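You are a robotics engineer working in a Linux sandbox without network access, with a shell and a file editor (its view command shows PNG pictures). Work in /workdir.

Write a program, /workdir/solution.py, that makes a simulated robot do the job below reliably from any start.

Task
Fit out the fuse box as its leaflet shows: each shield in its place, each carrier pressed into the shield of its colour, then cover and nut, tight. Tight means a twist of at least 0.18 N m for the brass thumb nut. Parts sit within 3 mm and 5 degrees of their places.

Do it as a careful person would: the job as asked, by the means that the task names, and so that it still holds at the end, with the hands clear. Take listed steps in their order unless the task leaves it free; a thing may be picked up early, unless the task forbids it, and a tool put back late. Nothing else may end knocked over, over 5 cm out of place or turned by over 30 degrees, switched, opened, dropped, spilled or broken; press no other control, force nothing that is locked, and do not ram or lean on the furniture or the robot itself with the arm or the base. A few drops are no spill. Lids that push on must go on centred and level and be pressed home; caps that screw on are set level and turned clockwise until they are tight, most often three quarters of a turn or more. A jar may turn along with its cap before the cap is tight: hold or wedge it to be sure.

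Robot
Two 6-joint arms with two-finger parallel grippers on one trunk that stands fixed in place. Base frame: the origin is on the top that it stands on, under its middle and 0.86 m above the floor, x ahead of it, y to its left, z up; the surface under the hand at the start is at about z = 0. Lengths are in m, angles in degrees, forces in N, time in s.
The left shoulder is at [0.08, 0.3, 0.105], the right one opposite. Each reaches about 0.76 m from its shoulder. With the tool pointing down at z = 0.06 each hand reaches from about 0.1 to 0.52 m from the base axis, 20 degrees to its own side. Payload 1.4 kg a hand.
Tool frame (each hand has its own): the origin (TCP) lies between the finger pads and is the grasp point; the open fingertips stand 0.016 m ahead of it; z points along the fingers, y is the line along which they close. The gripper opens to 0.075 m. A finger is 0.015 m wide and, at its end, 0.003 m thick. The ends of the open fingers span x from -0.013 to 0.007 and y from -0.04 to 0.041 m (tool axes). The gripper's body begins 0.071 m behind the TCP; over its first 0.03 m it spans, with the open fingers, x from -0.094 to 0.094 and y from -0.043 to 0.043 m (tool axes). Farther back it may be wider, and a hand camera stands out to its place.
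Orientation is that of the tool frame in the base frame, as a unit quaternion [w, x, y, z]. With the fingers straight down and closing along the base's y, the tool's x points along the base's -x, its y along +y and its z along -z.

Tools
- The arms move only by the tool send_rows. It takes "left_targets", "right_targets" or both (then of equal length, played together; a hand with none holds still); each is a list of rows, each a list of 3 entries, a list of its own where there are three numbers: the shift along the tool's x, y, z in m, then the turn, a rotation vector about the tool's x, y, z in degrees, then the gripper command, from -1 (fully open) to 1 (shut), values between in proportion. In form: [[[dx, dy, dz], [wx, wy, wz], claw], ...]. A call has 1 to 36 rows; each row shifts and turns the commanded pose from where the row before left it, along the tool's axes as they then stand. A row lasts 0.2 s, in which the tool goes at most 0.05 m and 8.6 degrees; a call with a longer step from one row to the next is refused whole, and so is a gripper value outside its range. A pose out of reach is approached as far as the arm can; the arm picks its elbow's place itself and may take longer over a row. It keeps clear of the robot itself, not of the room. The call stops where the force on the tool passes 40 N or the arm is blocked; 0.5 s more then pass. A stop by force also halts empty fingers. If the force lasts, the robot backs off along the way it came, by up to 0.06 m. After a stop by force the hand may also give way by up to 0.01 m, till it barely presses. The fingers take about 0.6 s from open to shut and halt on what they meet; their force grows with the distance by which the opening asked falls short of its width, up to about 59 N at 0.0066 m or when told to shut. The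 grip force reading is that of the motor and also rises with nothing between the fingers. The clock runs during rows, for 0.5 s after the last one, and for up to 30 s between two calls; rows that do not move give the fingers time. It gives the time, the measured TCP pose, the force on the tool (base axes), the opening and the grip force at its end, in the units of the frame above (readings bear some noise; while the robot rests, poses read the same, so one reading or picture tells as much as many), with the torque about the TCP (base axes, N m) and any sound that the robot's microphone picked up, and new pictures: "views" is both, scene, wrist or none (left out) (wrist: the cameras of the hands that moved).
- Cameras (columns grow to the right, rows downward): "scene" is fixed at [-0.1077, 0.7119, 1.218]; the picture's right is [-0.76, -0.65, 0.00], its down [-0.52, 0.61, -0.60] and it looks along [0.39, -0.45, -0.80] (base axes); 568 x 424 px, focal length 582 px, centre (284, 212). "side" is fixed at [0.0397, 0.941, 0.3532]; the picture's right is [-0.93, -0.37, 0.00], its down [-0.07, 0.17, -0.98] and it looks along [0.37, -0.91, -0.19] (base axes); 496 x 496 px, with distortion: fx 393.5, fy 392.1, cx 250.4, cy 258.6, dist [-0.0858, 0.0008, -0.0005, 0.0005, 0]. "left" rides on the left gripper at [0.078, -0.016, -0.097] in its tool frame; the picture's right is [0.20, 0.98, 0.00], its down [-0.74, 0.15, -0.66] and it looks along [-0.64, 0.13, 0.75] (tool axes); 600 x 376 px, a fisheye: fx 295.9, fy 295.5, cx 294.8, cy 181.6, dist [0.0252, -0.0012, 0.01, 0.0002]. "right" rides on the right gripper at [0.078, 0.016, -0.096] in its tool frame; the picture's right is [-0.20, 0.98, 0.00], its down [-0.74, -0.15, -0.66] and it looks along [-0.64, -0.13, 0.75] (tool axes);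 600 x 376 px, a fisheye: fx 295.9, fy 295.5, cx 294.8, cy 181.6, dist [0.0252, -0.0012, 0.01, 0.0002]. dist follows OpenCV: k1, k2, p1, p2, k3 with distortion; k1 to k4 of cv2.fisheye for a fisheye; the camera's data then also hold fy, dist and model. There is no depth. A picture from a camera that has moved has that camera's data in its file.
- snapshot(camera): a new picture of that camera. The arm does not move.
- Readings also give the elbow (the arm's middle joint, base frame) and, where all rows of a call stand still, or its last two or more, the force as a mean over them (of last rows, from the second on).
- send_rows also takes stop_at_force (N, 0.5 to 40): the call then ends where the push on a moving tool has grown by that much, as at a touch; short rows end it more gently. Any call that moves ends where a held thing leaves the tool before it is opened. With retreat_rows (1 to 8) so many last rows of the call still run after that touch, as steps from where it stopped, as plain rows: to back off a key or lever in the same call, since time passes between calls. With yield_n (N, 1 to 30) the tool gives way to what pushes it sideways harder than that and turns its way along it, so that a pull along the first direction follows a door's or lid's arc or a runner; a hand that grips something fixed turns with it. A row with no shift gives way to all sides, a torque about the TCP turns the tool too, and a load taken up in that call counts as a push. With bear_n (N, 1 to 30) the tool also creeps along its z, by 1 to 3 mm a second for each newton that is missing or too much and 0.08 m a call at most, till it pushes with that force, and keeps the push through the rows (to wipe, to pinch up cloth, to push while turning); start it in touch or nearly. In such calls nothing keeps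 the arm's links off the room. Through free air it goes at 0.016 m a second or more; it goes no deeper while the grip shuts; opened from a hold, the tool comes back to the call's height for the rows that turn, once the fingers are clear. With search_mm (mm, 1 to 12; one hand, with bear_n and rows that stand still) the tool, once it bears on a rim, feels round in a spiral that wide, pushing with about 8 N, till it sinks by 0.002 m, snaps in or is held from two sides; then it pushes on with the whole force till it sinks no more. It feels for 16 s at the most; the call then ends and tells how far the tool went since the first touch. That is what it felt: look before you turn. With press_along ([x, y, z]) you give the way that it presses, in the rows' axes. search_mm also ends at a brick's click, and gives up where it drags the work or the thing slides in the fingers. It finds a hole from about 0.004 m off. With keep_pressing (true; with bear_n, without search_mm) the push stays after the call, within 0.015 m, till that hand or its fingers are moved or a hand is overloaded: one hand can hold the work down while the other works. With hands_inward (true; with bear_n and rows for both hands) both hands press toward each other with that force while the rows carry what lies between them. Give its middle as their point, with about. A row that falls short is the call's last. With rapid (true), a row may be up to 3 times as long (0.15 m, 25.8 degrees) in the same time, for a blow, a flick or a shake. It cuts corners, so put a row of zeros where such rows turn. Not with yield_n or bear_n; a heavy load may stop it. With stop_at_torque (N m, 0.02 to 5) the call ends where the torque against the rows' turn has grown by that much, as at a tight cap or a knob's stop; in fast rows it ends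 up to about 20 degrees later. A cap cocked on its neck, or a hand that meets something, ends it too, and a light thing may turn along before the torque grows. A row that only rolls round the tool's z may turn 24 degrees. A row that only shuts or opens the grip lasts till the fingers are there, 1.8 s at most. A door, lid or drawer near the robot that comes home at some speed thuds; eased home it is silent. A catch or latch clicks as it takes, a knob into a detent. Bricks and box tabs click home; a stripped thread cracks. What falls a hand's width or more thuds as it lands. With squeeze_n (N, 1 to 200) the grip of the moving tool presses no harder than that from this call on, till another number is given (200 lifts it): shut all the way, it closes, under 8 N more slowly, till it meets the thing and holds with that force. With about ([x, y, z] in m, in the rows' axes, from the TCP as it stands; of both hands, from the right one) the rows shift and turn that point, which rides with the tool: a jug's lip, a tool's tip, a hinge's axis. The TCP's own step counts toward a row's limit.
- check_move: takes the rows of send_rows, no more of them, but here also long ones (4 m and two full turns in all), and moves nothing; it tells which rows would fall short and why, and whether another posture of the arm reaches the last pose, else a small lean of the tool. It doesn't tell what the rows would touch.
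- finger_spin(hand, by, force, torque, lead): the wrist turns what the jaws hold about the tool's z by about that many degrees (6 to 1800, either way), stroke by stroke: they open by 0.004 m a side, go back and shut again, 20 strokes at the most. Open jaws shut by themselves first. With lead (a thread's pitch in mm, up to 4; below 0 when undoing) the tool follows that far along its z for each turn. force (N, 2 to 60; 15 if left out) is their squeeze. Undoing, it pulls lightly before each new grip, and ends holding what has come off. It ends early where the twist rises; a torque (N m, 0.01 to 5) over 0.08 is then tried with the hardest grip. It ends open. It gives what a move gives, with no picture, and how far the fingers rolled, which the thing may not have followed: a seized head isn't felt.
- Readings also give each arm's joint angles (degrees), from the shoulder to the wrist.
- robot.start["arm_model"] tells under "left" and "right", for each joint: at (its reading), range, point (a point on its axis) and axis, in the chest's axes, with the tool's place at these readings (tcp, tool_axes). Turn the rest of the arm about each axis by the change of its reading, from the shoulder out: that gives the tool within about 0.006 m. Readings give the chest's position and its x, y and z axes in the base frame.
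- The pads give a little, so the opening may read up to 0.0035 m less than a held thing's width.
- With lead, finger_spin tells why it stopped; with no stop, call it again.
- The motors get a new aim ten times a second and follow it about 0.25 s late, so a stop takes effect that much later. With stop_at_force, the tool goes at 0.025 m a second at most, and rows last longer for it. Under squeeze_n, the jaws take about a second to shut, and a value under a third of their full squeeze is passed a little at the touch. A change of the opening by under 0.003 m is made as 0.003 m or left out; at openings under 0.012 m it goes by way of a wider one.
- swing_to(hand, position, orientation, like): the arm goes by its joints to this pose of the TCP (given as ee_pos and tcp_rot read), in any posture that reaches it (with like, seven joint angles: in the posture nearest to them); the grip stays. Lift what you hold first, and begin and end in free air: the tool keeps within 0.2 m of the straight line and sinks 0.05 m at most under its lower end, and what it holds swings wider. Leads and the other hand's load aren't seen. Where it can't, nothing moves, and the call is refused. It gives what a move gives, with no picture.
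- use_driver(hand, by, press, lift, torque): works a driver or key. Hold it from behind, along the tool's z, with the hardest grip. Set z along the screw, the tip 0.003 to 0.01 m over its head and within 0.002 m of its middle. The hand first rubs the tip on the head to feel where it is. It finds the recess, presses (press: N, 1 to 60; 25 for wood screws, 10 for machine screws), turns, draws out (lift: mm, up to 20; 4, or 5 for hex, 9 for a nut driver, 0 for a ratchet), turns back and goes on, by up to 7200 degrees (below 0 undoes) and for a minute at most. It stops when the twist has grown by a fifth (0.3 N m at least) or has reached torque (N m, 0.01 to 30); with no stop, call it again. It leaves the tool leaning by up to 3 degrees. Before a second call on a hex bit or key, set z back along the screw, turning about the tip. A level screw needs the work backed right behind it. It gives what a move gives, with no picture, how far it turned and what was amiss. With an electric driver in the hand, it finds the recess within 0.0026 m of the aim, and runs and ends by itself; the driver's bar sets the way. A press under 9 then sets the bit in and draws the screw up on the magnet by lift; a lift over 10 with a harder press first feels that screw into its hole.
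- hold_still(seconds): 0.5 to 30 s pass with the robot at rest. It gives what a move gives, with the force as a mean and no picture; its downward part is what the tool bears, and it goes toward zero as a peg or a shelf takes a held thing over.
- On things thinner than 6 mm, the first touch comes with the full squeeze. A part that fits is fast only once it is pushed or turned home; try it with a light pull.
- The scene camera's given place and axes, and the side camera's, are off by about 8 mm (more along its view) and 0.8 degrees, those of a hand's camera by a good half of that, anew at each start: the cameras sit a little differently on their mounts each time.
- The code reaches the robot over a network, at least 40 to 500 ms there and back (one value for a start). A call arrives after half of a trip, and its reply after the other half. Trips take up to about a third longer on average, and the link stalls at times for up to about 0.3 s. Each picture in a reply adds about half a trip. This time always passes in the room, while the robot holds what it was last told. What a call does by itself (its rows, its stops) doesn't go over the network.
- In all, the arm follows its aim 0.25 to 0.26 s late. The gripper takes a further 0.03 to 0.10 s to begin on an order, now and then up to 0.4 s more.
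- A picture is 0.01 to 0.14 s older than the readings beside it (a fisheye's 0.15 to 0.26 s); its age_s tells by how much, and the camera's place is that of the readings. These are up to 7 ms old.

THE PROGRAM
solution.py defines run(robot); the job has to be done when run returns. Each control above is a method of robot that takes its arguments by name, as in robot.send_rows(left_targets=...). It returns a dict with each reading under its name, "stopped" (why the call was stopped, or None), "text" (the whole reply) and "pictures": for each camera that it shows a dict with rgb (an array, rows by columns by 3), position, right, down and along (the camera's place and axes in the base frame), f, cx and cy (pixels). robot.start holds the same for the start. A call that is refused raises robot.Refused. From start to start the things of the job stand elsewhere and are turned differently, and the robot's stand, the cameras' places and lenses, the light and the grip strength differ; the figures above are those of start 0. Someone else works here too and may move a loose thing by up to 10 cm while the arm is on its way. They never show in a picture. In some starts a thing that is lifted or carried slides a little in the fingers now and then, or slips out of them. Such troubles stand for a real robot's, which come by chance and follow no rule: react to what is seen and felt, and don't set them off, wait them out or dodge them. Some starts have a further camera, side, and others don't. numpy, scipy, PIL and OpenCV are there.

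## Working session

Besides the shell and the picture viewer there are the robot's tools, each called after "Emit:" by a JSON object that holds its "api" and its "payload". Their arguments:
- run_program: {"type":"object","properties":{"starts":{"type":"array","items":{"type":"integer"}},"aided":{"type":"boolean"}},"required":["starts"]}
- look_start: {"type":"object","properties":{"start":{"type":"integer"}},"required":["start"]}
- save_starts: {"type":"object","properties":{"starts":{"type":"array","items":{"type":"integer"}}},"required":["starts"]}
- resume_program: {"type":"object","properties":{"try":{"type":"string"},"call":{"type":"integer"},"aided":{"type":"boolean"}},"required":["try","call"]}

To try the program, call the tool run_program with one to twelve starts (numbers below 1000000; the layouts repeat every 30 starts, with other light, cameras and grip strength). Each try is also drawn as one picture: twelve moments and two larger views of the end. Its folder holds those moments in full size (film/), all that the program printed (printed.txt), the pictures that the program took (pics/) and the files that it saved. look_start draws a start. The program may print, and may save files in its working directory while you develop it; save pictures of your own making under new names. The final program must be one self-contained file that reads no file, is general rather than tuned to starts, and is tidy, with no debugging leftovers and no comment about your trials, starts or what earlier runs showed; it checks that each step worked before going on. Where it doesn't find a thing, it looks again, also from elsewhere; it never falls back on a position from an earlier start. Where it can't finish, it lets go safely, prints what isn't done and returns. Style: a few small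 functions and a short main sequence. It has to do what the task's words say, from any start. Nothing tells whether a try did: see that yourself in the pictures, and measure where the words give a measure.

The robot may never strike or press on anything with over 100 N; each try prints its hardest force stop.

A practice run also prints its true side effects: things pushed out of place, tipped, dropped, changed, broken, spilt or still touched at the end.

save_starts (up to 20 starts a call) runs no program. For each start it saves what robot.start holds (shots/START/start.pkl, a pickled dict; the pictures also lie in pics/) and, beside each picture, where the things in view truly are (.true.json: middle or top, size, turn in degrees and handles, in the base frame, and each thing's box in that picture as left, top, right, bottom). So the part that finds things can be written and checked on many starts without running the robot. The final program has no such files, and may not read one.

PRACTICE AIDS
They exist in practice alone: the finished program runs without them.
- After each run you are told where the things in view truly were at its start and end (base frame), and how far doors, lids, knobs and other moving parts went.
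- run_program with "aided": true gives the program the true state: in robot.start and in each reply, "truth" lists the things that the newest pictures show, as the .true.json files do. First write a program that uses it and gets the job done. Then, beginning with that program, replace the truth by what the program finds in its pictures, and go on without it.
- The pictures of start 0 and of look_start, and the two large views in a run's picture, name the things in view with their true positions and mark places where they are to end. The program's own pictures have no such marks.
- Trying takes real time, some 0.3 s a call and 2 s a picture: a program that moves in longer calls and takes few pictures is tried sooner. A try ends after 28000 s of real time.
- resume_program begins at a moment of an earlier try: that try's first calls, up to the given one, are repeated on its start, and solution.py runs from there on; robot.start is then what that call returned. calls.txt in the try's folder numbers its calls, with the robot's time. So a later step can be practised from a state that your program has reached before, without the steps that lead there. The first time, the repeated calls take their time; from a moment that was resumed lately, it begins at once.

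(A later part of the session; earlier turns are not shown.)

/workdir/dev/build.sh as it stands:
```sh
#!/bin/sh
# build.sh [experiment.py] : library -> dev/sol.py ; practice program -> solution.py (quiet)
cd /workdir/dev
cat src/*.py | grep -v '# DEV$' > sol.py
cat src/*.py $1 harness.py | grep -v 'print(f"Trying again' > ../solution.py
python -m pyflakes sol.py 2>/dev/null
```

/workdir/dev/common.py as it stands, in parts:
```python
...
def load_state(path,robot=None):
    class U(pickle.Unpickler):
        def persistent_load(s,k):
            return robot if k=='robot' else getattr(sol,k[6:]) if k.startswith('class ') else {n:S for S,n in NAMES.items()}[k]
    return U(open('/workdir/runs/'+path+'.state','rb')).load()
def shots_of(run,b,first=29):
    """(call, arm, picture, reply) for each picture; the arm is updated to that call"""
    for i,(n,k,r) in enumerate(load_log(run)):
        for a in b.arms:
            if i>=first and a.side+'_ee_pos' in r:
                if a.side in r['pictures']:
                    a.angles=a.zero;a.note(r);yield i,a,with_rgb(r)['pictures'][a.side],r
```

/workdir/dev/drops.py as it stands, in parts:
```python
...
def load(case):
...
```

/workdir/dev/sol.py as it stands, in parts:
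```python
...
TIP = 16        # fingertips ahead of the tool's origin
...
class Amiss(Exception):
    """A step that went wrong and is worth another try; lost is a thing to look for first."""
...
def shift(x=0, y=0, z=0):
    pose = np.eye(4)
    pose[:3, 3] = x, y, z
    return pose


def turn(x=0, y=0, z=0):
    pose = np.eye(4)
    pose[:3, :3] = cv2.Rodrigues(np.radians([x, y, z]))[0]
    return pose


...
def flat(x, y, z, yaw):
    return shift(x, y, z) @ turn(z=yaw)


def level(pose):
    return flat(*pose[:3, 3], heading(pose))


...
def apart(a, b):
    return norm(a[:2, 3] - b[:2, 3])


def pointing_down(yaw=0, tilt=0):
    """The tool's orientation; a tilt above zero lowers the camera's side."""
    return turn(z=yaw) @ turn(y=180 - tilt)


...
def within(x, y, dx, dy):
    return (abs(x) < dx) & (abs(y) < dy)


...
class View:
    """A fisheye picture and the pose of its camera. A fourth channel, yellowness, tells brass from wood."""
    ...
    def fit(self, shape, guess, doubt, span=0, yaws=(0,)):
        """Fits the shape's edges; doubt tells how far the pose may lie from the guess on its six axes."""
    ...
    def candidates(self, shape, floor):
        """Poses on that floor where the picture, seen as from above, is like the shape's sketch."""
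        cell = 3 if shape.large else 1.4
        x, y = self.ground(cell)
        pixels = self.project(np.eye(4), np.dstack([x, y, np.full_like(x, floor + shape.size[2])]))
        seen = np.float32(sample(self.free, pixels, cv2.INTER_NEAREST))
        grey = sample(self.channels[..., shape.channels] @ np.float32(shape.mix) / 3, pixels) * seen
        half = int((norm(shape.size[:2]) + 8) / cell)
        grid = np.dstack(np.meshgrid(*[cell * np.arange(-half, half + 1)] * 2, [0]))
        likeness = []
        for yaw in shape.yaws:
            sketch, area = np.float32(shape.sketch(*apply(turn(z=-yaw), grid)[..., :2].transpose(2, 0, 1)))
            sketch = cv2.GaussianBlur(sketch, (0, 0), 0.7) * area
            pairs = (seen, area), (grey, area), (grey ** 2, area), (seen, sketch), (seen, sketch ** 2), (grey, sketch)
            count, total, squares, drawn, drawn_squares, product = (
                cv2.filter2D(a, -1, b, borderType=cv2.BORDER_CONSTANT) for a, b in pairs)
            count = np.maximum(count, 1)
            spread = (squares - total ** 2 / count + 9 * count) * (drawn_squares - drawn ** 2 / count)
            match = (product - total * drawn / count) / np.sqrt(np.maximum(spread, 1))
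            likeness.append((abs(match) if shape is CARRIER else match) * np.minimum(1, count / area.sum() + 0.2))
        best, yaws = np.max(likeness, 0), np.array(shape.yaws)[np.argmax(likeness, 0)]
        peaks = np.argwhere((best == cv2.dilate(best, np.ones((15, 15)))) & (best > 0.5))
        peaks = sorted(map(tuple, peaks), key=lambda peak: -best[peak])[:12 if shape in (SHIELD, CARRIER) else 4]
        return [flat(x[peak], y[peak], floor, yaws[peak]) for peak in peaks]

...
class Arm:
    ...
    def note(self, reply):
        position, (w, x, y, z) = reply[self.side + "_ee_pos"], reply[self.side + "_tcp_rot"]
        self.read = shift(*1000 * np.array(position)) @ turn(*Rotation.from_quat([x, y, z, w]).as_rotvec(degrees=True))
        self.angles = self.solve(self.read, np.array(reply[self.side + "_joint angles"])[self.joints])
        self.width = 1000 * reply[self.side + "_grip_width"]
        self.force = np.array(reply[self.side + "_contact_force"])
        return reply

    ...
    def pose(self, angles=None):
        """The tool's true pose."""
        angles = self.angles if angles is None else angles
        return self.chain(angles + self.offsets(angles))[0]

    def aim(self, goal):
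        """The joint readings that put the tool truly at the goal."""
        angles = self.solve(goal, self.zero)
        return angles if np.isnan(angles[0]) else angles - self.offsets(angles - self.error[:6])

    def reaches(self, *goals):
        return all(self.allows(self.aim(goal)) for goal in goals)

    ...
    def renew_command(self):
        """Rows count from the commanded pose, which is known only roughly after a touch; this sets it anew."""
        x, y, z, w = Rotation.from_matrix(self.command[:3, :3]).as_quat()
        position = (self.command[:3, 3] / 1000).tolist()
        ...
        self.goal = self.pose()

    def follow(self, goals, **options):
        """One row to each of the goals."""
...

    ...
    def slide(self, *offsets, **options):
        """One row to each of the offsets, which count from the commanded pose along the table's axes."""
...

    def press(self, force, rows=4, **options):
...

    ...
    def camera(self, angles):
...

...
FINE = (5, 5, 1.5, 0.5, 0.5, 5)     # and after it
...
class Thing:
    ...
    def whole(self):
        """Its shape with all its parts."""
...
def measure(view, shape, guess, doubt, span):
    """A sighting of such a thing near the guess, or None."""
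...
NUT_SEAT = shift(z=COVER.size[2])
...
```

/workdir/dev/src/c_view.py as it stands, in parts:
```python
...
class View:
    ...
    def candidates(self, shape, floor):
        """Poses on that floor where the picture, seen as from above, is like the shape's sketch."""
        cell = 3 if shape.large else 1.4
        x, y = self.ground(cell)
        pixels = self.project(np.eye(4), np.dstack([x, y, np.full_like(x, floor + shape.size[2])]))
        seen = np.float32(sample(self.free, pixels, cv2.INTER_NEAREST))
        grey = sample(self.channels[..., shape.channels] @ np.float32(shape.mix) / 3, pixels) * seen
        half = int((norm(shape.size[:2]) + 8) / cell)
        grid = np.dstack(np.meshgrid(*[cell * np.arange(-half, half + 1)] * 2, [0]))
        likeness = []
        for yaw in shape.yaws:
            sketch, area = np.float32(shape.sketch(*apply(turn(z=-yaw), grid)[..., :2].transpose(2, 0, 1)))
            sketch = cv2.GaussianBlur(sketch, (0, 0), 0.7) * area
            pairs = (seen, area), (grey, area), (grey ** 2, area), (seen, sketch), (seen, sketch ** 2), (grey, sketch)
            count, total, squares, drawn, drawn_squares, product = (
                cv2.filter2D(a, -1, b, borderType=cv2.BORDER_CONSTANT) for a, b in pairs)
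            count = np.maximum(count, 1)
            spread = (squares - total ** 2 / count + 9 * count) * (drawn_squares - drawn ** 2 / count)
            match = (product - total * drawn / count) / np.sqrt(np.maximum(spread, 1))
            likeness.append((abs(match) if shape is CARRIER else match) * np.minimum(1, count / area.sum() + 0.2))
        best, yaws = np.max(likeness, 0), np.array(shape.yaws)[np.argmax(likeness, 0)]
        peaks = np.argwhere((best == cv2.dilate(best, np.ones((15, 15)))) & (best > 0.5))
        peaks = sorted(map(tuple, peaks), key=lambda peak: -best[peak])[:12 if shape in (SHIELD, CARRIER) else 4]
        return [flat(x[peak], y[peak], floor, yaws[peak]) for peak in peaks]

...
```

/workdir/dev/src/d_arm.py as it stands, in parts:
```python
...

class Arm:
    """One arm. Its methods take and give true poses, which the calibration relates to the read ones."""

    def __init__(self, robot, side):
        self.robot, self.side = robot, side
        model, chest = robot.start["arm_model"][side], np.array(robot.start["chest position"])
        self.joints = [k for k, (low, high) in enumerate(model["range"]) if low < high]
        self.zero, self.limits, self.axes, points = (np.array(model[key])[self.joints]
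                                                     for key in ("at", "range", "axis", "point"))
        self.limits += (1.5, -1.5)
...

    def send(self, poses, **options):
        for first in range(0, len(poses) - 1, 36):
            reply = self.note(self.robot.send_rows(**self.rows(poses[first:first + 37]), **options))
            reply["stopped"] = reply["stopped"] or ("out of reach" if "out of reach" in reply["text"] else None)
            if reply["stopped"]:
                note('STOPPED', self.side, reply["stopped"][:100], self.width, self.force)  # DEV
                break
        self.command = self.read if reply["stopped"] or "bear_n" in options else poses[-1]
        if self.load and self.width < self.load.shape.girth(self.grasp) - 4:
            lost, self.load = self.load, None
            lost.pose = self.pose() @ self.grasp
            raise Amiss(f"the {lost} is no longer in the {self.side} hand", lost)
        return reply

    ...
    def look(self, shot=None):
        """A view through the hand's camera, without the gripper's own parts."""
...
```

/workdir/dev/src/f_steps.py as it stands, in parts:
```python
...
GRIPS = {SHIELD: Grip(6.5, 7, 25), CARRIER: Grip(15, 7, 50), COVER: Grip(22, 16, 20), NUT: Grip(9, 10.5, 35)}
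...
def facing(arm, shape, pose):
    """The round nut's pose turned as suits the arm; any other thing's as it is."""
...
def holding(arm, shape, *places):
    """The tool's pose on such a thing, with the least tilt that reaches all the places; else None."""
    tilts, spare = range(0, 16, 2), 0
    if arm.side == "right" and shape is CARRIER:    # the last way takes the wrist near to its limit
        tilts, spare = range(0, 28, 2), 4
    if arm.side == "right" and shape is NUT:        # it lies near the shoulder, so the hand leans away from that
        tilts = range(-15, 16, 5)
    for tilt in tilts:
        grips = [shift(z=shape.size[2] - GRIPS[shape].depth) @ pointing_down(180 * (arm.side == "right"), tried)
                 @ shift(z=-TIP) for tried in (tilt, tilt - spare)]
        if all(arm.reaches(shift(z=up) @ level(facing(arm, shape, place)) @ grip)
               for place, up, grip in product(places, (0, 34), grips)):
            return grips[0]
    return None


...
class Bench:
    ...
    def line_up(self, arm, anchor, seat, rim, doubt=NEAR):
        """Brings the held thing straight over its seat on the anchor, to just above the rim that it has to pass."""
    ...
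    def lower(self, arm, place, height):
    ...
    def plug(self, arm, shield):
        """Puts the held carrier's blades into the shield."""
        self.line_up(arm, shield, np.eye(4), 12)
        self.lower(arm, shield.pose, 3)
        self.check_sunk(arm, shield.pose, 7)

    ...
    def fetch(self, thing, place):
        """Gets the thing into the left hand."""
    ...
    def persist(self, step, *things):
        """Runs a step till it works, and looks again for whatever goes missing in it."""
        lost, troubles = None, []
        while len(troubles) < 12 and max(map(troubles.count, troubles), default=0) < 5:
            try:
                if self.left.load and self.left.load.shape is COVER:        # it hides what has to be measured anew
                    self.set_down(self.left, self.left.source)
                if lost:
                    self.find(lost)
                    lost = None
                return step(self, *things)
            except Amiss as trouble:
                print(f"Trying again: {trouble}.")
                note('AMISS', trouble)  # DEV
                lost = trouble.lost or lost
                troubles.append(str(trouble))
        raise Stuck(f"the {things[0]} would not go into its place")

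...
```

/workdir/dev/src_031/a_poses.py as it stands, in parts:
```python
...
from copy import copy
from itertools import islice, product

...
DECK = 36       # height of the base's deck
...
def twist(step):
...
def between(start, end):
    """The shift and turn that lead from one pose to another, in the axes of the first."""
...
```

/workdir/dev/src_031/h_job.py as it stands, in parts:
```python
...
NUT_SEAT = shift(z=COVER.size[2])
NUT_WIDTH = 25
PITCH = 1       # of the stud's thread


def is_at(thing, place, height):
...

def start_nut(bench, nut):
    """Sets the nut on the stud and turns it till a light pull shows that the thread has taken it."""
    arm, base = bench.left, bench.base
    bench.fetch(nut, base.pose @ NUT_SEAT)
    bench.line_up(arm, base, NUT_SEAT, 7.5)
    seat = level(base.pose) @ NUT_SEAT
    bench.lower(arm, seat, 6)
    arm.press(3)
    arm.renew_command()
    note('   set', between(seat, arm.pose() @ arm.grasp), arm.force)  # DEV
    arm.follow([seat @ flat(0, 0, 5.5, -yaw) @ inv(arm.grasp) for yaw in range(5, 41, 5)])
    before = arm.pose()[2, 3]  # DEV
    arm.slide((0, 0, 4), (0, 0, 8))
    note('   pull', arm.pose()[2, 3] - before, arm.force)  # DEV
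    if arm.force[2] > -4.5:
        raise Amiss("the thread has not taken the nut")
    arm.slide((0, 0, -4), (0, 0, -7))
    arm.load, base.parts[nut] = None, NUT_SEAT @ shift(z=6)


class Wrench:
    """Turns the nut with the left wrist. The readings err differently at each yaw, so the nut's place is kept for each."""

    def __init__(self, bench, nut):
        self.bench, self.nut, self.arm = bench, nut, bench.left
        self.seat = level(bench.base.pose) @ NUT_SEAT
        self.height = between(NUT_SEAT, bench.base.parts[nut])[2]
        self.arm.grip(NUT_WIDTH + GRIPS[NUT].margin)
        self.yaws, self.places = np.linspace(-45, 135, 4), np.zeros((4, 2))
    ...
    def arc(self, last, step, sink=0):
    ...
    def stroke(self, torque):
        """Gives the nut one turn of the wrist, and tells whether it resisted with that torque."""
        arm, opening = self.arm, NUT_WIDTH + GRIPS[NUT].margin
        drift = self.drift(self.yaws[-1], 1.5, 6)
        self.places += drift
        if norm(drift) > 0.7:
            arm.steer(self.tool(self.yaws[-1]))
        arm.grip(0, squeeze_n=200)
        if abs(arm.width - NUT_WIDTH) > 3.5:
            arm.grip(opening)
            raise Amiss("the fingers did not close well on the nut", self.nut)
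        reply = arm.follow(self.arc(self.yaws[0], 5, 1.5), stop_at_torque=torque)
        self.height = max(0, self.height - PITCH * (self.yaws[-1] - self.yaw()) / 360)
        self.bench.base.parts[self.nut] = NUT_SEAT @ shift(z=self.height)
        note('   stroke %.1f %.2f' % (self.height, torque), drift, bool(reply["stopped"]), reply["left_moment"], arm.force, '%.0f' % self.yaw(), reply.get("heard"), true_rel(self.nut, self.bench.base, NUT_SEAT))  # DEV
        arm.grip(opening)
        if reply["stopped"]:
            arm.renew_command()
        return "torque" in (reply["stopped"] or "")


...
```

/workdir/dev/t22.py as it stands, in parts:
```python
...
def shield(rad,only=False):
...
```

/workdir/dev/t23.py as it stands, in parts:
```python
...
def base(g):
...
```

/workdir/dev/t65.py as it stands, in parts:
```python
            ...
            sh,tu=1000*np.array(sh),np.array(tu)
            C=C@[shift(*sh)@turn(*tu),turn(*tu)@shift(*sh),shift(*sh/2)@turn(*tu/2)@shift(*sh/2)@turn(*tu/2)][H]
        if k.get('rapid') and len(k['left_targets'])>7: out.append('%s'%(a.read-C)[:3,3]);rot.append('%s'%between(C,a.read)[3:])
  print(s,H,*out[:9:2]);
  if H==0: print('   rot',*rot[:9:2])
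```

```bash
cd /workdir/dev; python - <<'E'
s=open('t65.py').read()
s=s.replace("C=C@[shift(*sh)@turn(*tu),turn(*tu)@shift(*sh),shift(*sh/2)@turn(*tu/2)@shift(*sh/2)@turn(*tu/2)][H]","C=C@[shift(*sh.round(1))@turn(*tu),shift(*sh.round(1))@turn(*tu.round(1)),shift(*sh.round(1))@turn(*tu.round(2))][H]").replace("if H==0: print","print")
open('t65.py','w').write(s)
E
python t65.py 227 229 230 233 238; head -c 1500 ../runs/034_start230/calls.txt | head -5; sed -n 609p ../runs/034_start230/calls.txt | cut -c1-600
```

```text
227 0 [ 0.2 -0.2 -0.3] [ 1.1 -0.6  0.3] [ 1.1 -1.2  0.1] [ 0.7  0.3 -0.2] [ 1.2  0.6 -0.3]
   rot [0.  0.  0.8] [ 0.2 -0.1  0.4] [ 0.4 -0.2  0.5] [ 0.2 -0.1  0.6] [ 0.1 -0.2  0.5]
227 1 [ 0.2 -0.2 -0.4] [ 1.  -0.5  0.1] [ 1.  -1.1 -0.3] [ 0.5  0.4 -0.7] [ 1.   0.8 -1.1]
   rot [-0.2 -0.9  1. ] [-0.8 -2.1  1.4] [-1.4 -3.   1.6] [-2.4 -3.8  2.1] [-3.3 -4.6  2.6]
227 2 [ 0.2 -0.2 -0.3] [ 1.1 -0.6  0.3] [ 1.2 -1.2  0.1] [ 0.7  0.3 -0.2] [ 1.3  0.6 -0.3]
   rot [-0.   0.   0.7] [ 0.2 -0.1  0.2] [ 0.3 -0.2  0.2] [ 0.1 -0.1  0.4] [-0.  -0.2  0.4]
229 0 [ 0.9 -1.   0.1] [ 0.9 -0.6  0.1] [0.4 0.2 0.6] [ 1.7 -1.1 -0.7] [ 0.9 -0.8 -0.3]
   rot [-0.  -0.1  0.4] [-0.2 -0.1  0.1] [-0.1 -0.   0.1] [-0.   0.1  0.1] [-0.1 -0.  -0. ]
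229 1 [ 1. -1.  0.] [ 1.1 -0.6  0. ] [0.6 0.3 0.6] [ 2.  -1.  -0.8] [ 1.3 -0.8 -0.2]
   rot [-0.8  0.6  0. ] [-2.6  2.1  0. ] [-4.   3.7  0. ] [-5.5  5.5  0. ] [-7.   6.8 -0.1]
229 2 [ 0.9 -1.   0.1] [ 0.9 -0.6  0.1] [0.4 0.2 0.6] [ 1.7 -1.1 -0.7] [ 0.9 -0.8 -0.3]
   rot [ 0.  -0.1  0.4] [-0.1 -0.1  0.3] [ 0.1 -0.1  0.5] [ 0.2 -0.   0.5] [ 0.2 -0.2  0.5]
230 0 [ 1.2 -0.4 -1.3] [ 1.1  0.5 -0.5] [ 1.6  0.2 -0.4] [ 0.  -2.1  0.8] [ 1.6 -0.2 -0.3]
   rot [ 0.2 -0.3  0.5] [ 0.2 -0.3  0.7] [ 0.3 -0.1  0.9] [0.6 0.6 0.7] [-0.  -0.7  0.7]
230 1 [ 1.2 -0.4 -1.3] [ 1.1  0.5 -0.5] [ 1.6  0.2 -0.3] [ 0.  -2.   0.8] [ 2.4 -3.9  2.1]
   rot [ 0.3 -0.4  0. ] [ 0.2 -0.4  0.2] [ 0.3 -0.2  0.9] [0.7 0.5 0.8] [ 1.3  0.8 -0.5]
230 2 [ 1.2 -0.4 -1.3] [ 1.1  0.5 -0.5] [ 1.6  0.2 -0.3] [ 0.1 -2.   0.8] [ 1.4 -0.  -0.2]
   rot [ 0.2 -0.3  0.4] [ 0.2 -0.2  0.3] [ 0.2 -0.1  0.5] [0.5 0.7 0.2] [-0.3 -0.4  0.4]
233 0 [ 1.4  0.3 -0.5] [ 0.6  0.7 -0.1] [ 0.5  0.2 -0.4] [ 0.1 -0.4 -0.2] [ 3.2 -0.1  0. ]
   rot [ 0.1 -0.1  0.2] [ 0.1 -0.1  0.2] [ 0.1 -0.1 -0.3] [0.1 0.  0.1] [ 0.   0.3 -0.4]
233 1 [ 1.4  0.2 -0.6] [ 0.6  0.7 -0.1] [ 0.5  0.2 -0.5] [ 0.1 -0.6 -0.2] [ 3.2 -0.3  0.1]
   rot [-0.3 -0.7  0. ] [-1.5 -1.3  0.5] [-2.7 -1.8  0.5] [-4.1 -2.3  0.4] [-5.4 -2.7  0. ]
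233 2 [ 1.4  0.3 -0.5] [ 0.6  0.8 -0.1] [ 0.5  0.2 -0.4] [ 0.1 -0.4 -0.2] [ 3.2 -0.1  0. ]
   rot [ 0.1 -0.1  0.4] [ 0.1 -0.1  0.4] [ 0.1 -0.2  0.1] [ 0.  -0.1  0.5] [-0.1  0.1  0.1]
238 0 [ 1.  -0.1 -0.4] [ 1.2 -0.3  0.4] [ 1.4  0.3 -0.4] [ 0.6 -0.  -0.3] [ 0.1 -0.   0.1]
   rot [ 0.1 -0.1  0.4] [ 0.1 -0.3  0.9] [ 0.  -0.2  1. ] [ 0.  -0.2  0.8] [-0.1 -0.3  0.7]
238 1 [ 1.  -0.1 -0.4] [ 1.2 -0.3  0.5] [ 1.4  0.2 -0.4] [ 0.6 -0.1 -0.3] [ 0.1 -0.1  0.1]
   rot [ 0.4 -0.3 -0. ] [ 0.7 -0.8  0.6] [ 0.6 -0.9  0.4] [ 0.5 -1.1 -0.1] [ 0.6 -1.5 -0.4]
238 2 [ 1.  -0.1 -0.4] [ 1.2 -0.3  0.4] [ 1.4  0.3 -0.4] [ 0.6  0.  -0.3] [ 0.1 -0.   0. ]
   rot [ 0.1 -0.   0.3] [ 0.1 -0.2  0.6] [ 0.1 -0.1  0.6] [ 0.1 -0.1  0.3] [-0.  -0.1  0.3]
1 1.9 s send_rows
2 2.9 s send_rows
3 5.2 s send_rows
4 6.2 s send_rows
5 8.3 s send_rows
609 1055.7 s send_rows
```

```bash
cd /workdir/dev; cat > t66.py <<'E'
import glob,re,numpy as np
np.set_printoptions(precision=1,suppress=True,linewidth=200)
def vec(l,k=0): return np.array(re.findall(r'\[([^\]]*)\]',l)[1+k].split(),float)
rows=[]
for f in sorted(glob.glob('/workdir/runs/03[34]_start*/notes.txt')):
    L=open(f).read().split('\n');side=None
    for i,l in enumerate(L):
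        if ' take ' in l: side='right' if 'right' in l else 'left';kind='carrier' in l
        if ' down ' in l and side and kind and ' rel ' in L[i-4] and 'gap' in L[i-2]:
            g1,g2,g3=vec(L[i-3]),vec(L[i-2]),vec(L[i-1]);d=vec(l);ok='caught' not in L[i+1]
            rows.append((side,ok,g2,d,f[-13:-10]))
for side in 'left','right':
    R=[r for r in rows if r[0]==side];print(side,len(R),'failed',sum(not r[1] for r in R))
    for ok in (True,False):
        G=np.array([np.r_[r[2],r[3][:3]] for r in R if r[1]==ok]);print(' ',ok,G.mean(0),G.std(0))
    for r in R:
        if not r[1]: print('    ',r[4],r[2],r[3])
E
python t66.py
```

```text
left 82 failed 3
  True [ 0.1  0.1  0.   0.4 -0.1  4.2] [0.5 0.5 0.5 0.6 0.5 0.6]
  False [ 0.5  0.3 -0.4 -0.6 -1.8  9.6] [0.4 0.8 0.5 1.1 1.3 0.7]
     227 [ 1.1 -0.9 -0.5] [-2.1 -2.8  9.7 -0.   0.4 -0.5]
     234 [ 0.2  0.9 -1. ] [ 0.5  0.  10.4  0.4 -0.4 -0.4]
     238 [0.3 0.8 0.2] [-0.1 -2.7  8.6 -0.4  0.2  0.1]
right 111 failed 11
  True [-0.   0.1 -0.3 -0.3  0.1  3.8] [0.5 0.5 0.8 0.6 0.7 1.1]
  False [-0.1  0.3 -0.6  0.1 -0.2 10.2] [0.4 0.7 1.  2.3 0.9 0.6]
     222 [ 0.7 -0.5 -0.6] [-7.   2.3 11.5  0.9  1.4  0.2]
     227 [-0.4  0.4 -0.2] [ 1.  -0.6 10.3  0.4  0.8  0.1]
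     227 [-0.6  0.8  0. ] [ 0.5 -0.1 10.3  0.5  0.7 -0.2]
     227 [-0.2  0.5 -0.4] [ 0.6 -0.1 10.5  0.4  0.5  0.1]
     228 [0.3 0.3 0.5] [ 0.6 -1.3  9.8  0.4  0.4 -0. ]
     228 [-0.2 -0.4 -2.6] [ 0.1 -0.9  9.6  0.2  0.4 -0.1]
     230 [ 0.6  1.2 -0.5] [ 2.1  0.2  9.4  0.3  0.3 -0.3]
     231 [ 0.1 -1.2 -2.4] [-0.6  0.2 10.3  0.1  0.5 -0. ]
     233 [-0.3  0.7  0.3] [ 1.4 -0.8 10.2  0.3  0.7 -0. ]
     237 [-0.7  1.   0. ] [ 1.2  0.2 10.4  0.5  0.6 -0.2]
     237 [ 0.1  1.  -0.8] [ 1.  -0.9  9.6 -0.2  0.6 -0.1]
```

```bash
cd /workdir/dev; export OMP_NUM_THREADS=1; cat > t67.py <<'E'
from common import *
b=load_state('034_start232/way6');a=b.left
for y in (60,100,130,180,230,280):
  out=[]
  for off,roll,tilts in ((0,0,(0,)),(0,0,(14,)),(0,0,(28,)),(0,0,(-14,)),(-50,0,(0,14)),(0,6,(0,14)),(0,-6,(0,14)),(0,12,(0,14)),(0,-12,(0,14))):
    best=0
    for x in range(440,620,5):
        if any(a.reaches(*(flat(x,y,22.5+up,-90)@shift(x=off)@turn(x=roll)@pointing_down(0,t)@shift(z=-TIP) for up in (0,40))) for t in tilts): best=x
    out.append(best)
  print(y,out)
print(a.limits, a.aim(flat(490,130,62.5,-90)@pointing_down()@shift(z=-TIP)))
E
python t67.py; grep -E 'cover' ../runs/034_start232/notes.txt | tail -12 | cut -c1-150; grep -h 'find cover\|cover is not where' ../runs/0[23]*/notes.txt | head -20
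```

```text
60 [0, 485, 525, 0, 505, 520, 445, 550, 0]
100 [455, 500, 535, 0, 515, 535, 460, 565, 0]
130 [475, 510, 535, 0, 520, 545, 470, 580, 0]
180 [495, 520, 540, 460, 525, 560, 475, 590, 0]
230 [510, 525, 530, 490, 525, 565, 480, 600, 0]
280 [520, 525, 520, 515, 525, 565, 475, 600, 0]
[[-146.5  171.5]
 [ -86.5  116.5]
 [  20.   173.5]
 [ -86.5   86.5]
 [   3.5  176.5]
 [-116.5  116.5]] [ 26.6  55.1  33.8  91.3  89.3 -63.4]
[32] found cover [465.9 142.    0. ] -97 0.35
[490] take cover left tilt 0 [465.9 142.    0. ]
[492]     cover 0.82 93 [-1.7  3.6 -0.3 -0.2  0.4 -0. ]
[495]     cover 0.80 93 [-0.9  0.6 -0.1 -0.  -0.   0.1]
[502] DROP cover left [399.4 145.8 144.9]
[503] AMISS the cover is no longer in the left hand
[505] find cover [array([500.7, 133.9,  -1.1])]
[507] take cover left tilt 6 [500.7 133.9  -1.1]
[507] RESULT failed cover the left hand finds no way to [501. 136.  77.]
[500] find cover left [array([496.4, 132.1,  -1.7])]
[595] find cover left [array([371.6, 195.1,   0.5])]
[498] find cover left [array([412.9, 186.3,  -1. ])]
[490] find cover [array([394.6, 210.1,  -1. ])]
[505] find cover [array([500.7, 133.9,  -1.1])]
[491] find cover [array([303.3, 198.6,  35.9])]
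[497] find cover [array([204.4, 190.6,  36.2])]
[490] find cover [array([279.7, 197.3,  36.1])]
```

```bash
cd /workdir/runs; for r in $(ls -d 02[2-9]_* 03[0-4]_*); do n=$(grep -c . $r/notes.txt); a=$(awk '/DROP/{d=NR} /AMISS.*(no longer|slipped|dropped)/{ if (!d || NR-d>3) print $1,$4,$5,$(NF-1) }' $r/notes.txt | sed 's/ is / /' | tr '\n' ';'); [ -n "$a" ] && echo "$r $a"; done; for k in 022 023 024 025 026 027 028 029 030 031 032 033 034; do echo -n "$k:$(ls -d ${k}_* 2>/dev/null | wc -l) "; done
```

```text
024_start142 [498] cover left;
025_start151 [610] nut left;[624] nut left;[638] nut left;[654] nut left;
025_start159 [679] nut left;
025_start176 [605] nut left;
025_start179 [544] nut left;
027_start180 [593] cover left;
029_start192 [45] red shield left;
029_start193 [69] yellow shield left;
029_start195 [261] yellow carrier left;
029_start196 [117] blue shield left;[496] cover left;
029_start199 [360] red carrier right;
029_start202 [115] blue shield left;[153] red shield left;[580] nut left;
029_start203 [91] white shield left;[238] white carrier left;[348] red carrier left;
030_start205 [121] blue shield left;
031_start215 [91] white shield left;
031_start216 [45] red shield left;
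031_start218 [69] yellow shield left;
033_start219 [212] red shield left;[629] yellow carrier left;
034_start230 [527] nut right;
034_start235 [553] nut left;
022:4 023:2 024:12 025:12 026:1 027:12 028:1 029:12 030:10 031:5 032:8 033:8 034:12 
```

```bash
cd /workdir/dev; export OMP_NUM_THREADS=1; python - <<'E'
p='src/d_arm.py';s=open(p).read()
s=s.replace("""class Arm:
""","""def rounded(poses):
    \"\"\"The poses as the robot will reach them, for it takes each row's shift in tenths of a mm.\"\"\"
    return list(accumulate(poses, lambda pose, goal: pose @ twist(between(pose, goal).round(1))))


class Arm:
""")
s=s.replace("""    def send(self, poses, **options):
        for first""","""    def send(self, poses, **options):
        poses = rounded(poses)
        for first""")
open(p,'w').write(s)
p='src/a_poses.py';s=open(p).read()
s=s.replace("import islice, product","import accumulate, islice, product")
open(p,'w').write(s)
E
./build.sh; cat > t68.py <<'E'
from common import *
run='034_start230';b=load_state(run+'/cover');nut=[t for t in b.things if t.shape is NUT][0];b.base.parts[nut]=NUT_SEAT@shift(z=2)
W=b.base.whole();print(len(W.edges),W.clarity)
for i,a,pic,r in shots_of(run,b,660):
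    if i>790: break
    t=[t for t in r.get('truth',[]) if t['name'].endswith('base')]
    if not t or a.side=='right': continue
    T=flat(t[0]['centre'][0]*1000,t[0]['centre'][1]*1000,36,t[0]['yaw'])@shift(y=13.4)
    v=a.look((pic,a.angles));c=v.candidates(W,DECK)
    out=[]
    for g in c:
        f=v.fit(W,g,FINE,18,(-4,-2,0,2,4));f=v.fit(W,f.pose,FINE);out.append('%s %.2f %d'%(between(T,g)[[0,1,5]],f.score,f.count))
    f=v.fit(W,T,FINE,18,(-4,-2,0,2,4));print(i,t[0]['yaw'],out,'| true: %.2f %d'%(f.score,f.count),between(T,f.pose)[[0,1,2,5]])
E
python t68.py
```

```text
518 0.7536419414749017
662 -117.0 ['[ -88.6 -152.9   32. ] 0.14 314'] | true: 1.02 212 [-2.2 -1.6 -0.7  0.9]
664 -117.0 [] | true: 0.94 313 [-0.8 -2.8  0.9  0.6]
666 -117.0 [] | true: 0.90 239 [-2.5 -1.7  1.7  0.9]
668 -117.0 [] | true: 0.92 302 [-1.1 -2.2  0.6  0.9]
670 -117.0 ['[-32.2  -0.    2. ] 0.55 145'] | true: 0.87 101 [-0.7 -1.6 -0.4  1.2]
676 -117.0 ['[ -57.9 -116.7   -3. ] 0.34 228'] | true: 0.95 224 [-1.8 -2.1 -0.7  0.6]
682 -117.0 [] | true: 0.92 38 [ 1.3 -3.1  0.4  0.8]
684 -117.0 [] | true: 0.81 148 [-0.8 -3.4  0.6  1.2]
686 -117.0 [] | true: 0.00 0 [ 0.  0.  0. -0.]
704 -117.0 ['[-24.7 248.8  32. ] 0.16 370', '[ 8.1 -0.6  2. ] 1.03 181', '[-49.4 145.3  27. ] 0.18 237'] | true: 1.02 181 [-1.9 -1.2  1.4  0.6]
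706 -117.0 ['[-1.2 -5.6  2. ] 0.85 271', '[ -9.7 229.2  37. ] 0.19 251', '[-131.9   65.9   22. ] 0.10 349'] | true: 0.85 271 [-1.  -1.6  0.2  0.9]
713 -117.0 [] | true: 0.87 174 [-3.1  0.3  2.   0.8]
716 -117.0 [] | true: 0.95 247 [-1.9 -1.6  0.8  0.9]
719 -117.0 [] | true: 0.84 306 [-0.6 -2.   0.9  1. ]
722 -117.0 [] | true: 0.94 247 [-0.8 -1.5  0.3  0.9]
725 -117.0 [] | true: 0.96 248 [-1.2 -1.4  0.2  1. ]
731 -118.0 [] | true: 0.97 242 [-0.3 -1.7  0.4  0.3]
738 -132.0 [] | true: 0.86 173 [-0.3 -1.5 -1.1  0.1]
740 -132.0 [] | true: 0.70 307 [-0.2 -2.6  0.9 -0.3]
742 -132.0 [] | true: 0.83 277 [-1.7 -1.6  0.1  0.1]
744 -132.0 [] | true: 0.77 275 [ 0.3 -1.7  0.   0.2]
746 -132.0 ['[-127.3   -4.2    2. ] 0.27 303'] | true: 0.68 129 [-0.8 -1.3 -1.1  0.4]
749 -132.0 [] | true: 0.69 319 [-0.3 -1.8  1.1 -0.1]
751 -132.0 [] | true: 0.82 279 [-1.7 -1.8  0.3  0.2]
753 -132.0 [] | true: 0.76 271 [-0.7 -1.5 -0.2  0.4]
755 -132.0 ['[-116.5   -1.8    2. ] 0.41 223'] | true: 0.83 98 [ 0.1 -1.3 -0.6  0.3]
761 -132.0 [] | true: 0.92 265 [-0.8 -2.  -1.1 -0.1]
767 -132.0 [] | true: 0.81 49 [ 2.8 -3.   0.5  0.3]
769 -132.0 ['[-78.8  72.7   7. ] 0.15 306'] | true: 0.76 158 [ 0.  -3.5  0.3  0.2]
771 -132.0 ['[-163.7   59.6   37. ] 0.10 297', '[-111.7   78.1   57. ] 0.10 185'] | true: 0.00 0 [-0.  0.  0.  0.]
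789 -132.0 ['[-102.9  222.8   47. ] 0.13 336', '[-2.1 -1.3  2. ] 1.13 217', '[-96.2 107.7  47. ] 0.06 244'] | true: 1.11 217 [-1.3 -2.   0.6 -0.1]
```

```bash
cd /workdir/dev; export OMP_NUM_THREADS=1; cat > t68.py <<'E'
from common import *
import inspect as I,textwrap
src=textwrap.dedent(I.getsource(View.candidates)).replace('best > 0.5','best > 0.25').replace('yaws[peak]) for','yaws[peak])@np.diag([1,1,1,1+best[peak]*1e-6]) for');exec(src,sol.__dict__);View.candidates=sol.candidates
run='034_start230';b=load_state(run+'/cover');nut=[t for t in b.things if t.shape is NUT][0];b.base.parts[nut]=NUT_SEAT@shift(z=2)
W=b.base.whole();W.yaws=range(-140,-39,5)
S=[W.sketch,lambda x,y:(within(x,y,114.5,29.5),within(x,y-20,126,22)),lambda x,y:(within(x,y+15,114.5,44),within(x,y+15,130,60)),lambda x,y:(within(x,y+15,114.5,44),within(x,y+15,135,70)&~within(x,y+40,114,12))]
for i,a,pic,r in shots_of(run,b,660):
    if i>790: break
    t=[t for t in r.get('truth',[]) if t['name'].endswith('base')]
    if not t or a.side=='right' or 710<i<739: continue
    T=flat(t[0]['centre'][0]*1000,t[0]['centre'][1]*1000,36,t[0]['yaw'])@shift(y=13.4)
    v=a.look((pic,a.angles));out=[]
    for sk in S:
        W.sketch=sk;c=v.candidates(W,DECK);k=min(range(len(c)),key=lambda k:apart(c[k],T),default=None)
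        if k is None: out.append('none'.ljust(30));continue
        m=measure(v,W,c[k],FINE,18)
        out.append(('#%d %.2f %s %s'%(k,(c[k][3,3]-1)*1e6,between(T,c[k])[[0,1,5]].round().astype(int),'OK' if m and apart(m.fit.pose,T)<6 else 'BAD%.2f'%m.fit.score if m else '')).ljust(30))
    print(i,*out)
E
python t68.py
```

```text
662 #1 0.36 [ 11 -58  52]          #3 0.48 [-30  22 -13]          #2 0.36 [-135 -102  -23]       #3 0.36 [-131 -104  -23]      
664 #0 0.48 [-1 -8  2] OK          #0 0.72 [ -5 105  27]          #0 0.48 [ 0 16  2] OK          #0 0.60 [-2 -5 -3] OK         
666 #1 0.48 [ 2 -1  2] OK          #3 0.60 [1 1 2] OK             #2 0.48 [5 0 2] OK             #0 0.60 [12  0  2] OK         
668 #0 0.48 [-2 -8  2] OK          #2 0.60 [-2 -1  2] OK          #0 0.48 [-3 15  2] OK          #0 0.60 [ 0 -4  2] OK         
670 #0 0.48 [-32   0   2]          #3 0.60 [-42  -1   2]          #3 0.36 [-32   7 -18]          #0 0.48 [-32   0   2]         
676 #2 0.48 [-16  -1   2] BAD0.75  #3 0.72 [-105   48   47]       #0 0.48 [-13  -6  -3] BAD0.84  #0 0.60 [-15  -4   2] BAD0.76 
682 #0 0.48 [156  -2  -3]          #1 0.72 [ -5 142  27]          #3 0.48 [ 14 151  22]          #3 0.48 [ 11 143  27]         
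684 #0 0.48 [-36  72  12]          #3 0.60 [-43 105  -3]          #2 0.36 [-77  34  77]          #3 0.36 [-77  27  72]         
686 #0 0.48 [-75 107  42]          #3 0.60 [-120   77    2]       #1 0.60 [-78 126  27]          #0 0.60 [-76 123  27]         
704 #1 0.48 [ 8 -1  2]             #1 0.83 [ 8 -1  2]             #2 0.48 [7 2 2]                #1 0.60 [15 -1  2]            
706 #0 0.60 [-1 -6  2] OK          #2 0.72 [ 0 -2  2] OK          #0 0.48 [-3 17  2] OK          #0 0.60 [ 0 -2  2] OK         
740 #0 0.48 [ -1 -10   2] OK       #0 0.72 [-40  97  42]          #0 0.60 [ 1 16  2] OK          #0 0.60 [ 0 -5  2] OK         
742 #1 0.48 [-2 -5 -3] OK          #2 0.72 [-121   -3    2] BAD0.60 #0 0.48 [-4 -3 -3] OK          #0 0.60 [-2 -5 -3] OK         
744 #0 0.48 [ 2 -9  7] OK          #1 0.60 [ 2  4 -3] OK          #0 0.48 [ 0 10 -3] OK          #0 0.60 [ 0 -7  2] OK         
746 #0 0.60 [-129    2   -3]       #0 0.72 [-123    4   -3]       #1 0.48 [-59   1  -3]          #0 0.60 [-59   1  -3]         
749 #0 0.48 [  1 -13   2] OK       #3 0.60 [2 0 2] OK             #0 0.60 [ 1 15  2]             #0 0.60 [ 0 -2  2] OK         
751 #1 0.48 [-3 -7 -3] OK          #3 0.60 [  56 -108   12]       #0 0.48 [-3 -3 -3] OK          #0 0.60 [-5 -5 -3] OK         
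753 #0 0.48 [ -2 -10   7] OK       #0 0.72 [-1  2 -3] OK          #0 0.48 [-1 11 -3] OK          #0 0.60 [-1 -6  2] OK         
755 #1 0.36 [-103   51   72]       #0 0.72 [-104    2   -3]       #1 0.48 [-55   1  -3]          #0 0.60 [-53  -1  -3]         
761 #2 0.48 [-14  -5  -3] BAD0.73  #3 0.60 [-77  91  42]          #0 0.48 [-13   3   2] BAD0.72  #0 0.60 [-15   1   7] OK      
767 #3 0.36 [159  28  17]          #2 0.48 [127  19  22]          #1 0.48 [-37 138  37]          #2 0.48 [-35 132  37]         
769 #0 0.48 [-79  73   7]          #1 0.60 [-83  81  12]          #2 0.36 [-87   1  92]          #1 0.48 [-85  -6  92]         
771 #1 0.48 [-112   78   57]       #0 0.72 [-73 129  42]          #1 0.48 [-120   91   42]       #0 0.60 [-115   91   42]      
789 #1 0.60 [-4 -3 -3] OK          #1 0.72 [-2 -1  2] OK          #0 0.60 [-4  1  2] OK          #0 0.60 [-4  1  2] OK         
```

```bash
cd /workdir/dev; export OMP_NUM_THREADS=1; cp -r src src_034; python - <<'E'
def sub(p,a,b):
    s=open(p).read();assert a in s,(p,a);open(p,'w').write(s.replace(a,b))
sub('src/c_view.py',"(best > 0.5))","(best > 0.5 * shape.clarity))")
s=open('src/h_job.py').read()
i,j=s.index('def start_nut'),s.index('class Wrench')
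s=s[:i]+'''def thread_takes(arm):
    """Turns the nut where it rests, and tells whether it then withstands a light pull."""
    rest = arm.pose() @ arm.grasp
    arm.follow([rest @ flat(0, 0, -0.5, -yaw) @ inv(arm.grasp) for yaw in range(5, 41, 5)])
    arm.slide((0, 0, 3), (0, 0, 6.5))
    note('   pull', between(rest, arm.pose() @ arm.grasp), arm.force)  # DEV
    return arm.force[2] < -4.5


def start_nut(bench, nut):
    """Sets the nut on the stud and starts it on the thread."""
    arm, base = bench.left, bench.base
    bench.fetch(nut, base.pose @ NUT_SEAT)
    if is_at(nut, base.pose @ NUT_SEAT, STUD + 3):      # one that is on the thread would lift the base if pulled
        seat = level(nut.pose) @ shift(z=-STUD)
    else:
        bench.line_up(arm, base, NUT_SEAT, STUD)
        seat = level(base.pose) @ NUT_SEAT
    for aside in (0, 0, 2, -2):
        for height in (STUD + 3, STUD + 1, STUD - 1.5):
            bench.lower(arm, seat @ shift(x=aside), height)
        arm.press(3)
        arm.renew_command()
        error = bench.height(arm, seat) - STUD
        if thread_takes(arm):
            arm.slide((0, 0, -3), (0, 0, -5.5))
            arm.load, base.parts[nut] = None, NUT_SEAT @ shift(z=STUD - 1.5)
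            return
        eye = between(seat, arm.camera(arm.angles))[:3]
        seat = seat @ shift(*error * eye / eye[2])      # the touch tells the distance that a picture tells poorly
        arm.renew_command()
    raise Amiss("the thread has not taken the nut")


'''+s[j:]
s=s.replace("NUT_WIDTH = 25\n","NUT_WIDTH = 25\nSTUD = 7.5      # how far the stud stands out of the cover\n")
s=s.replace("self.arc(self.yaws[0], 5, 1.5)","self.arc(self.yaws[0], 5, 2.5)")
open('src/h_job.py','w').write(s)
sub('src/f_steps.py','''        self.line_up(arm, shield, np.eye(4), 12)
        self.lower(arm, shield.pose, 3)
''','''        seat = shift(x=0.5 if arm is self.left else -0.5)       # they enter best a little away from the camera
        self.line_up(arm, shield, seat, 12)
        self.lower(arm, shield.pose @ seat, 3)
''')
sub('src/f_steps.py','''    for tilt in tilts:
        grips = [shift(z=shape.size[2] - GRIPS[shape].depth) @ pointing_down(180 * (arm.side == "right"), tried)
                 @ shift(z=-TIP) for tried in (tilt, tilt - spare)]
        if all(arm.reaches(shift(z=up) @ level(facing(arm, shape, place)) @ grip)
               for place, up, grip in product(places, (0, 34), grips)):
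''','''    depth = GRIPS[shape].depth
    for roll, tilt in product((0, 6, 12) if shape is COVER else [0], tilts):
        grips = [shift(z=shape.size[2] - depth) @ turn(x=roll) @ pointing_down(180 * (arm.side == "right"), tried)
                 @ shift(z=-TIP) for tried in (tilt, tilt - spare)]
        if all(arm.reaches(shift(z=up) @ level(facing(arm, shape, place)) @ grip)
               for place, up, grip in product(places, (0, max(34, depth + 20)), grips)):
''')
E
./build.sh; grep -n "height\b" src/h_job.py | head -30
```

```text
9:def is_at(thing, place, height):
10:    return apart(thing.pose, place) < 4.5 and between(place, thing.pose)[2] < height
79:    for height in (34, 28, 23, 19, 15, 12, 6):
80:        bench.lower(arm, place, height)
81:        bench.check_sunk(arm, place, height + 4)
105:        for height in (STUD + 3, STUD + 1, STUD - 1.5):
106:            bench.lower(arm, seat @ shift(x=aside), height)
109:        error = bench.height(arm, seat) - STUD
126:        self.height = between(NUT_SEAT, bench.base.parts[nut])[2]
140:        return self.seat @ flat(x, y, self.height / 2 + 5, yaw) @ pointing_down() @ shift(z=-TIP)
153:        self.nut.pose = expected = self.tool(yaw) @ shift(z=TIP + 5 - self.height / 2) @ pointing_down()
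169:        self.height = max(0, self.height - PITCH * (self.yaws[-1] - self.yaw()) / 360)
170:        self.bench.base.parts[self.nut] = NUT_SEAT @ shift(z=self.height)
171:        note('   stroke %.1f %.2f' % (self.height, torque), drift, bool(reply["stopped"]), reply["left_moment"], arm.force, '%.0f' % self.yaw(), reply.get("heard"), true_rel(self.nut, self.bench.base, NUT_SEAT))  # DEV
185:        if stops >= 2 and wrench.height < 2:
188:        if wrench.height == 0:                      # N m; a weak grip may slip before the higher torques
```

```bash
cd /workdir/dev; export OMP_NUM_THREADS=1; python - <<'E'
def sub(p,a,b):
    s=open(p).read();assert a in s,(p,a);open(p,'w').write(s.replace(a,b))
sub('src/h_job.py','''    for aside in (0, 0, 2, -2):
        for height in (STUD + 3, STUD + 1, STUD - 1.5):
            bench.lower(arm, seat @ shift(x=aside), height)
''','''    eye = between(seat, arm.camera(arm.angles))[:3]
    for aside in (0, 0, 2, -2):
        for height in (2, 1.5, -1):
            bench.lower(arm, seat @ shift(x=aside), STUD + height)
''')
sub('src/h_job.py','''        eye = between(seat, arm.camera(arm.angles))[:3]
        seat = seat @''','''        seat = seat @''')
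sub('src/f_steps.py','''                if self.left.load and self.left.load.shape is COVER:        # it hides what has to be measured anew
''','''                if self.left.load and self.left.load.shape in (COVER, NUT):     # these need a fresh look and grip
''')
E
./build.sh; ls ../runs/034_start228/*.state; grep state ../runs/034_start228/notes.txt; ls x_*.py; cat x_nut.py 2>/dev/null | head -30; ls *.py | tr '\n' ' '
```

```text
../runs/034_start228/cover.state
../runs/034_start228/shields.state
../runs/034_start228/survey.state
../runs/034_start228/way1.state
../runs/034_start228/way2.state
../runs/034_start228/way3.state
../runs/034_start228/way4.state
../runs/034_start228/way5.state
../runs/034_start228/way6.state
[32] state survey after call 32
[177] state shields after call 177
[224] state way3 after call 224
[272] state way2 after call 272
[320] state way1 after call 320
[388] state way5 after call 388
[436] state way4 after call 436
[473] state way6 after call 473
[521] state cover after call 521
x_drop.py
x_nut.py
x_press.py
x_slip.py

def run(robot):
    bench = load_state('025_start163/cover', robot)
    try:
        bench.persist(fit_nut, bench.claim(NUT))
        print('done')
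    except (Amiss, Stuck, robot.Refused) as trouble:
        print(f"Stopped: {trouble}.")
    bench.withdraw()
a.py base0.py base1.py cam.py common.py crop.py data.py drops.py e1.py e2.py fall.py fall2.py fall3.py fall4.py fall5.py fit.py geo.py geo2.py harness.py jumps.py kin.py mont.py nutdata.py record.py replay.py sheet.py slides.py sol.py t1.py t10.py t11.py t12.py t13.py t14.py t15.py t16.py t2.py t20.py t21.py t22.py t23.py t24.py t25.py t26.py t27.py t28.py t3.py t30.py t31.py t32.py t33.py t34.py t35.py t36.py t37.py t38.py t39.py t4.py t40.py t41.py t42.py t43.py t44.py t45.py t46.py t47.py t48.py t49.py t5.py t50.py t51.py t52.py t53.py t54.py t55.py t56.py t57.py t58.py t59.py t6.py t60.py t61.py t62.py t63.py t64.py t65.py t66.py t67.py t68.py t7.py t8.py t9.py x1.py x10.py x11.py x12.py x2.py x3.py x4.py x5.py x6.py x7.py x8.py x9.py x_drop.py x_nut.py x_press.py x_slip.py 
```

```bash
cd /workdir/dev; ./build.sh; python -m pyflakes ../solution.py
```

```text
python3.13: No module named pyflakes
```

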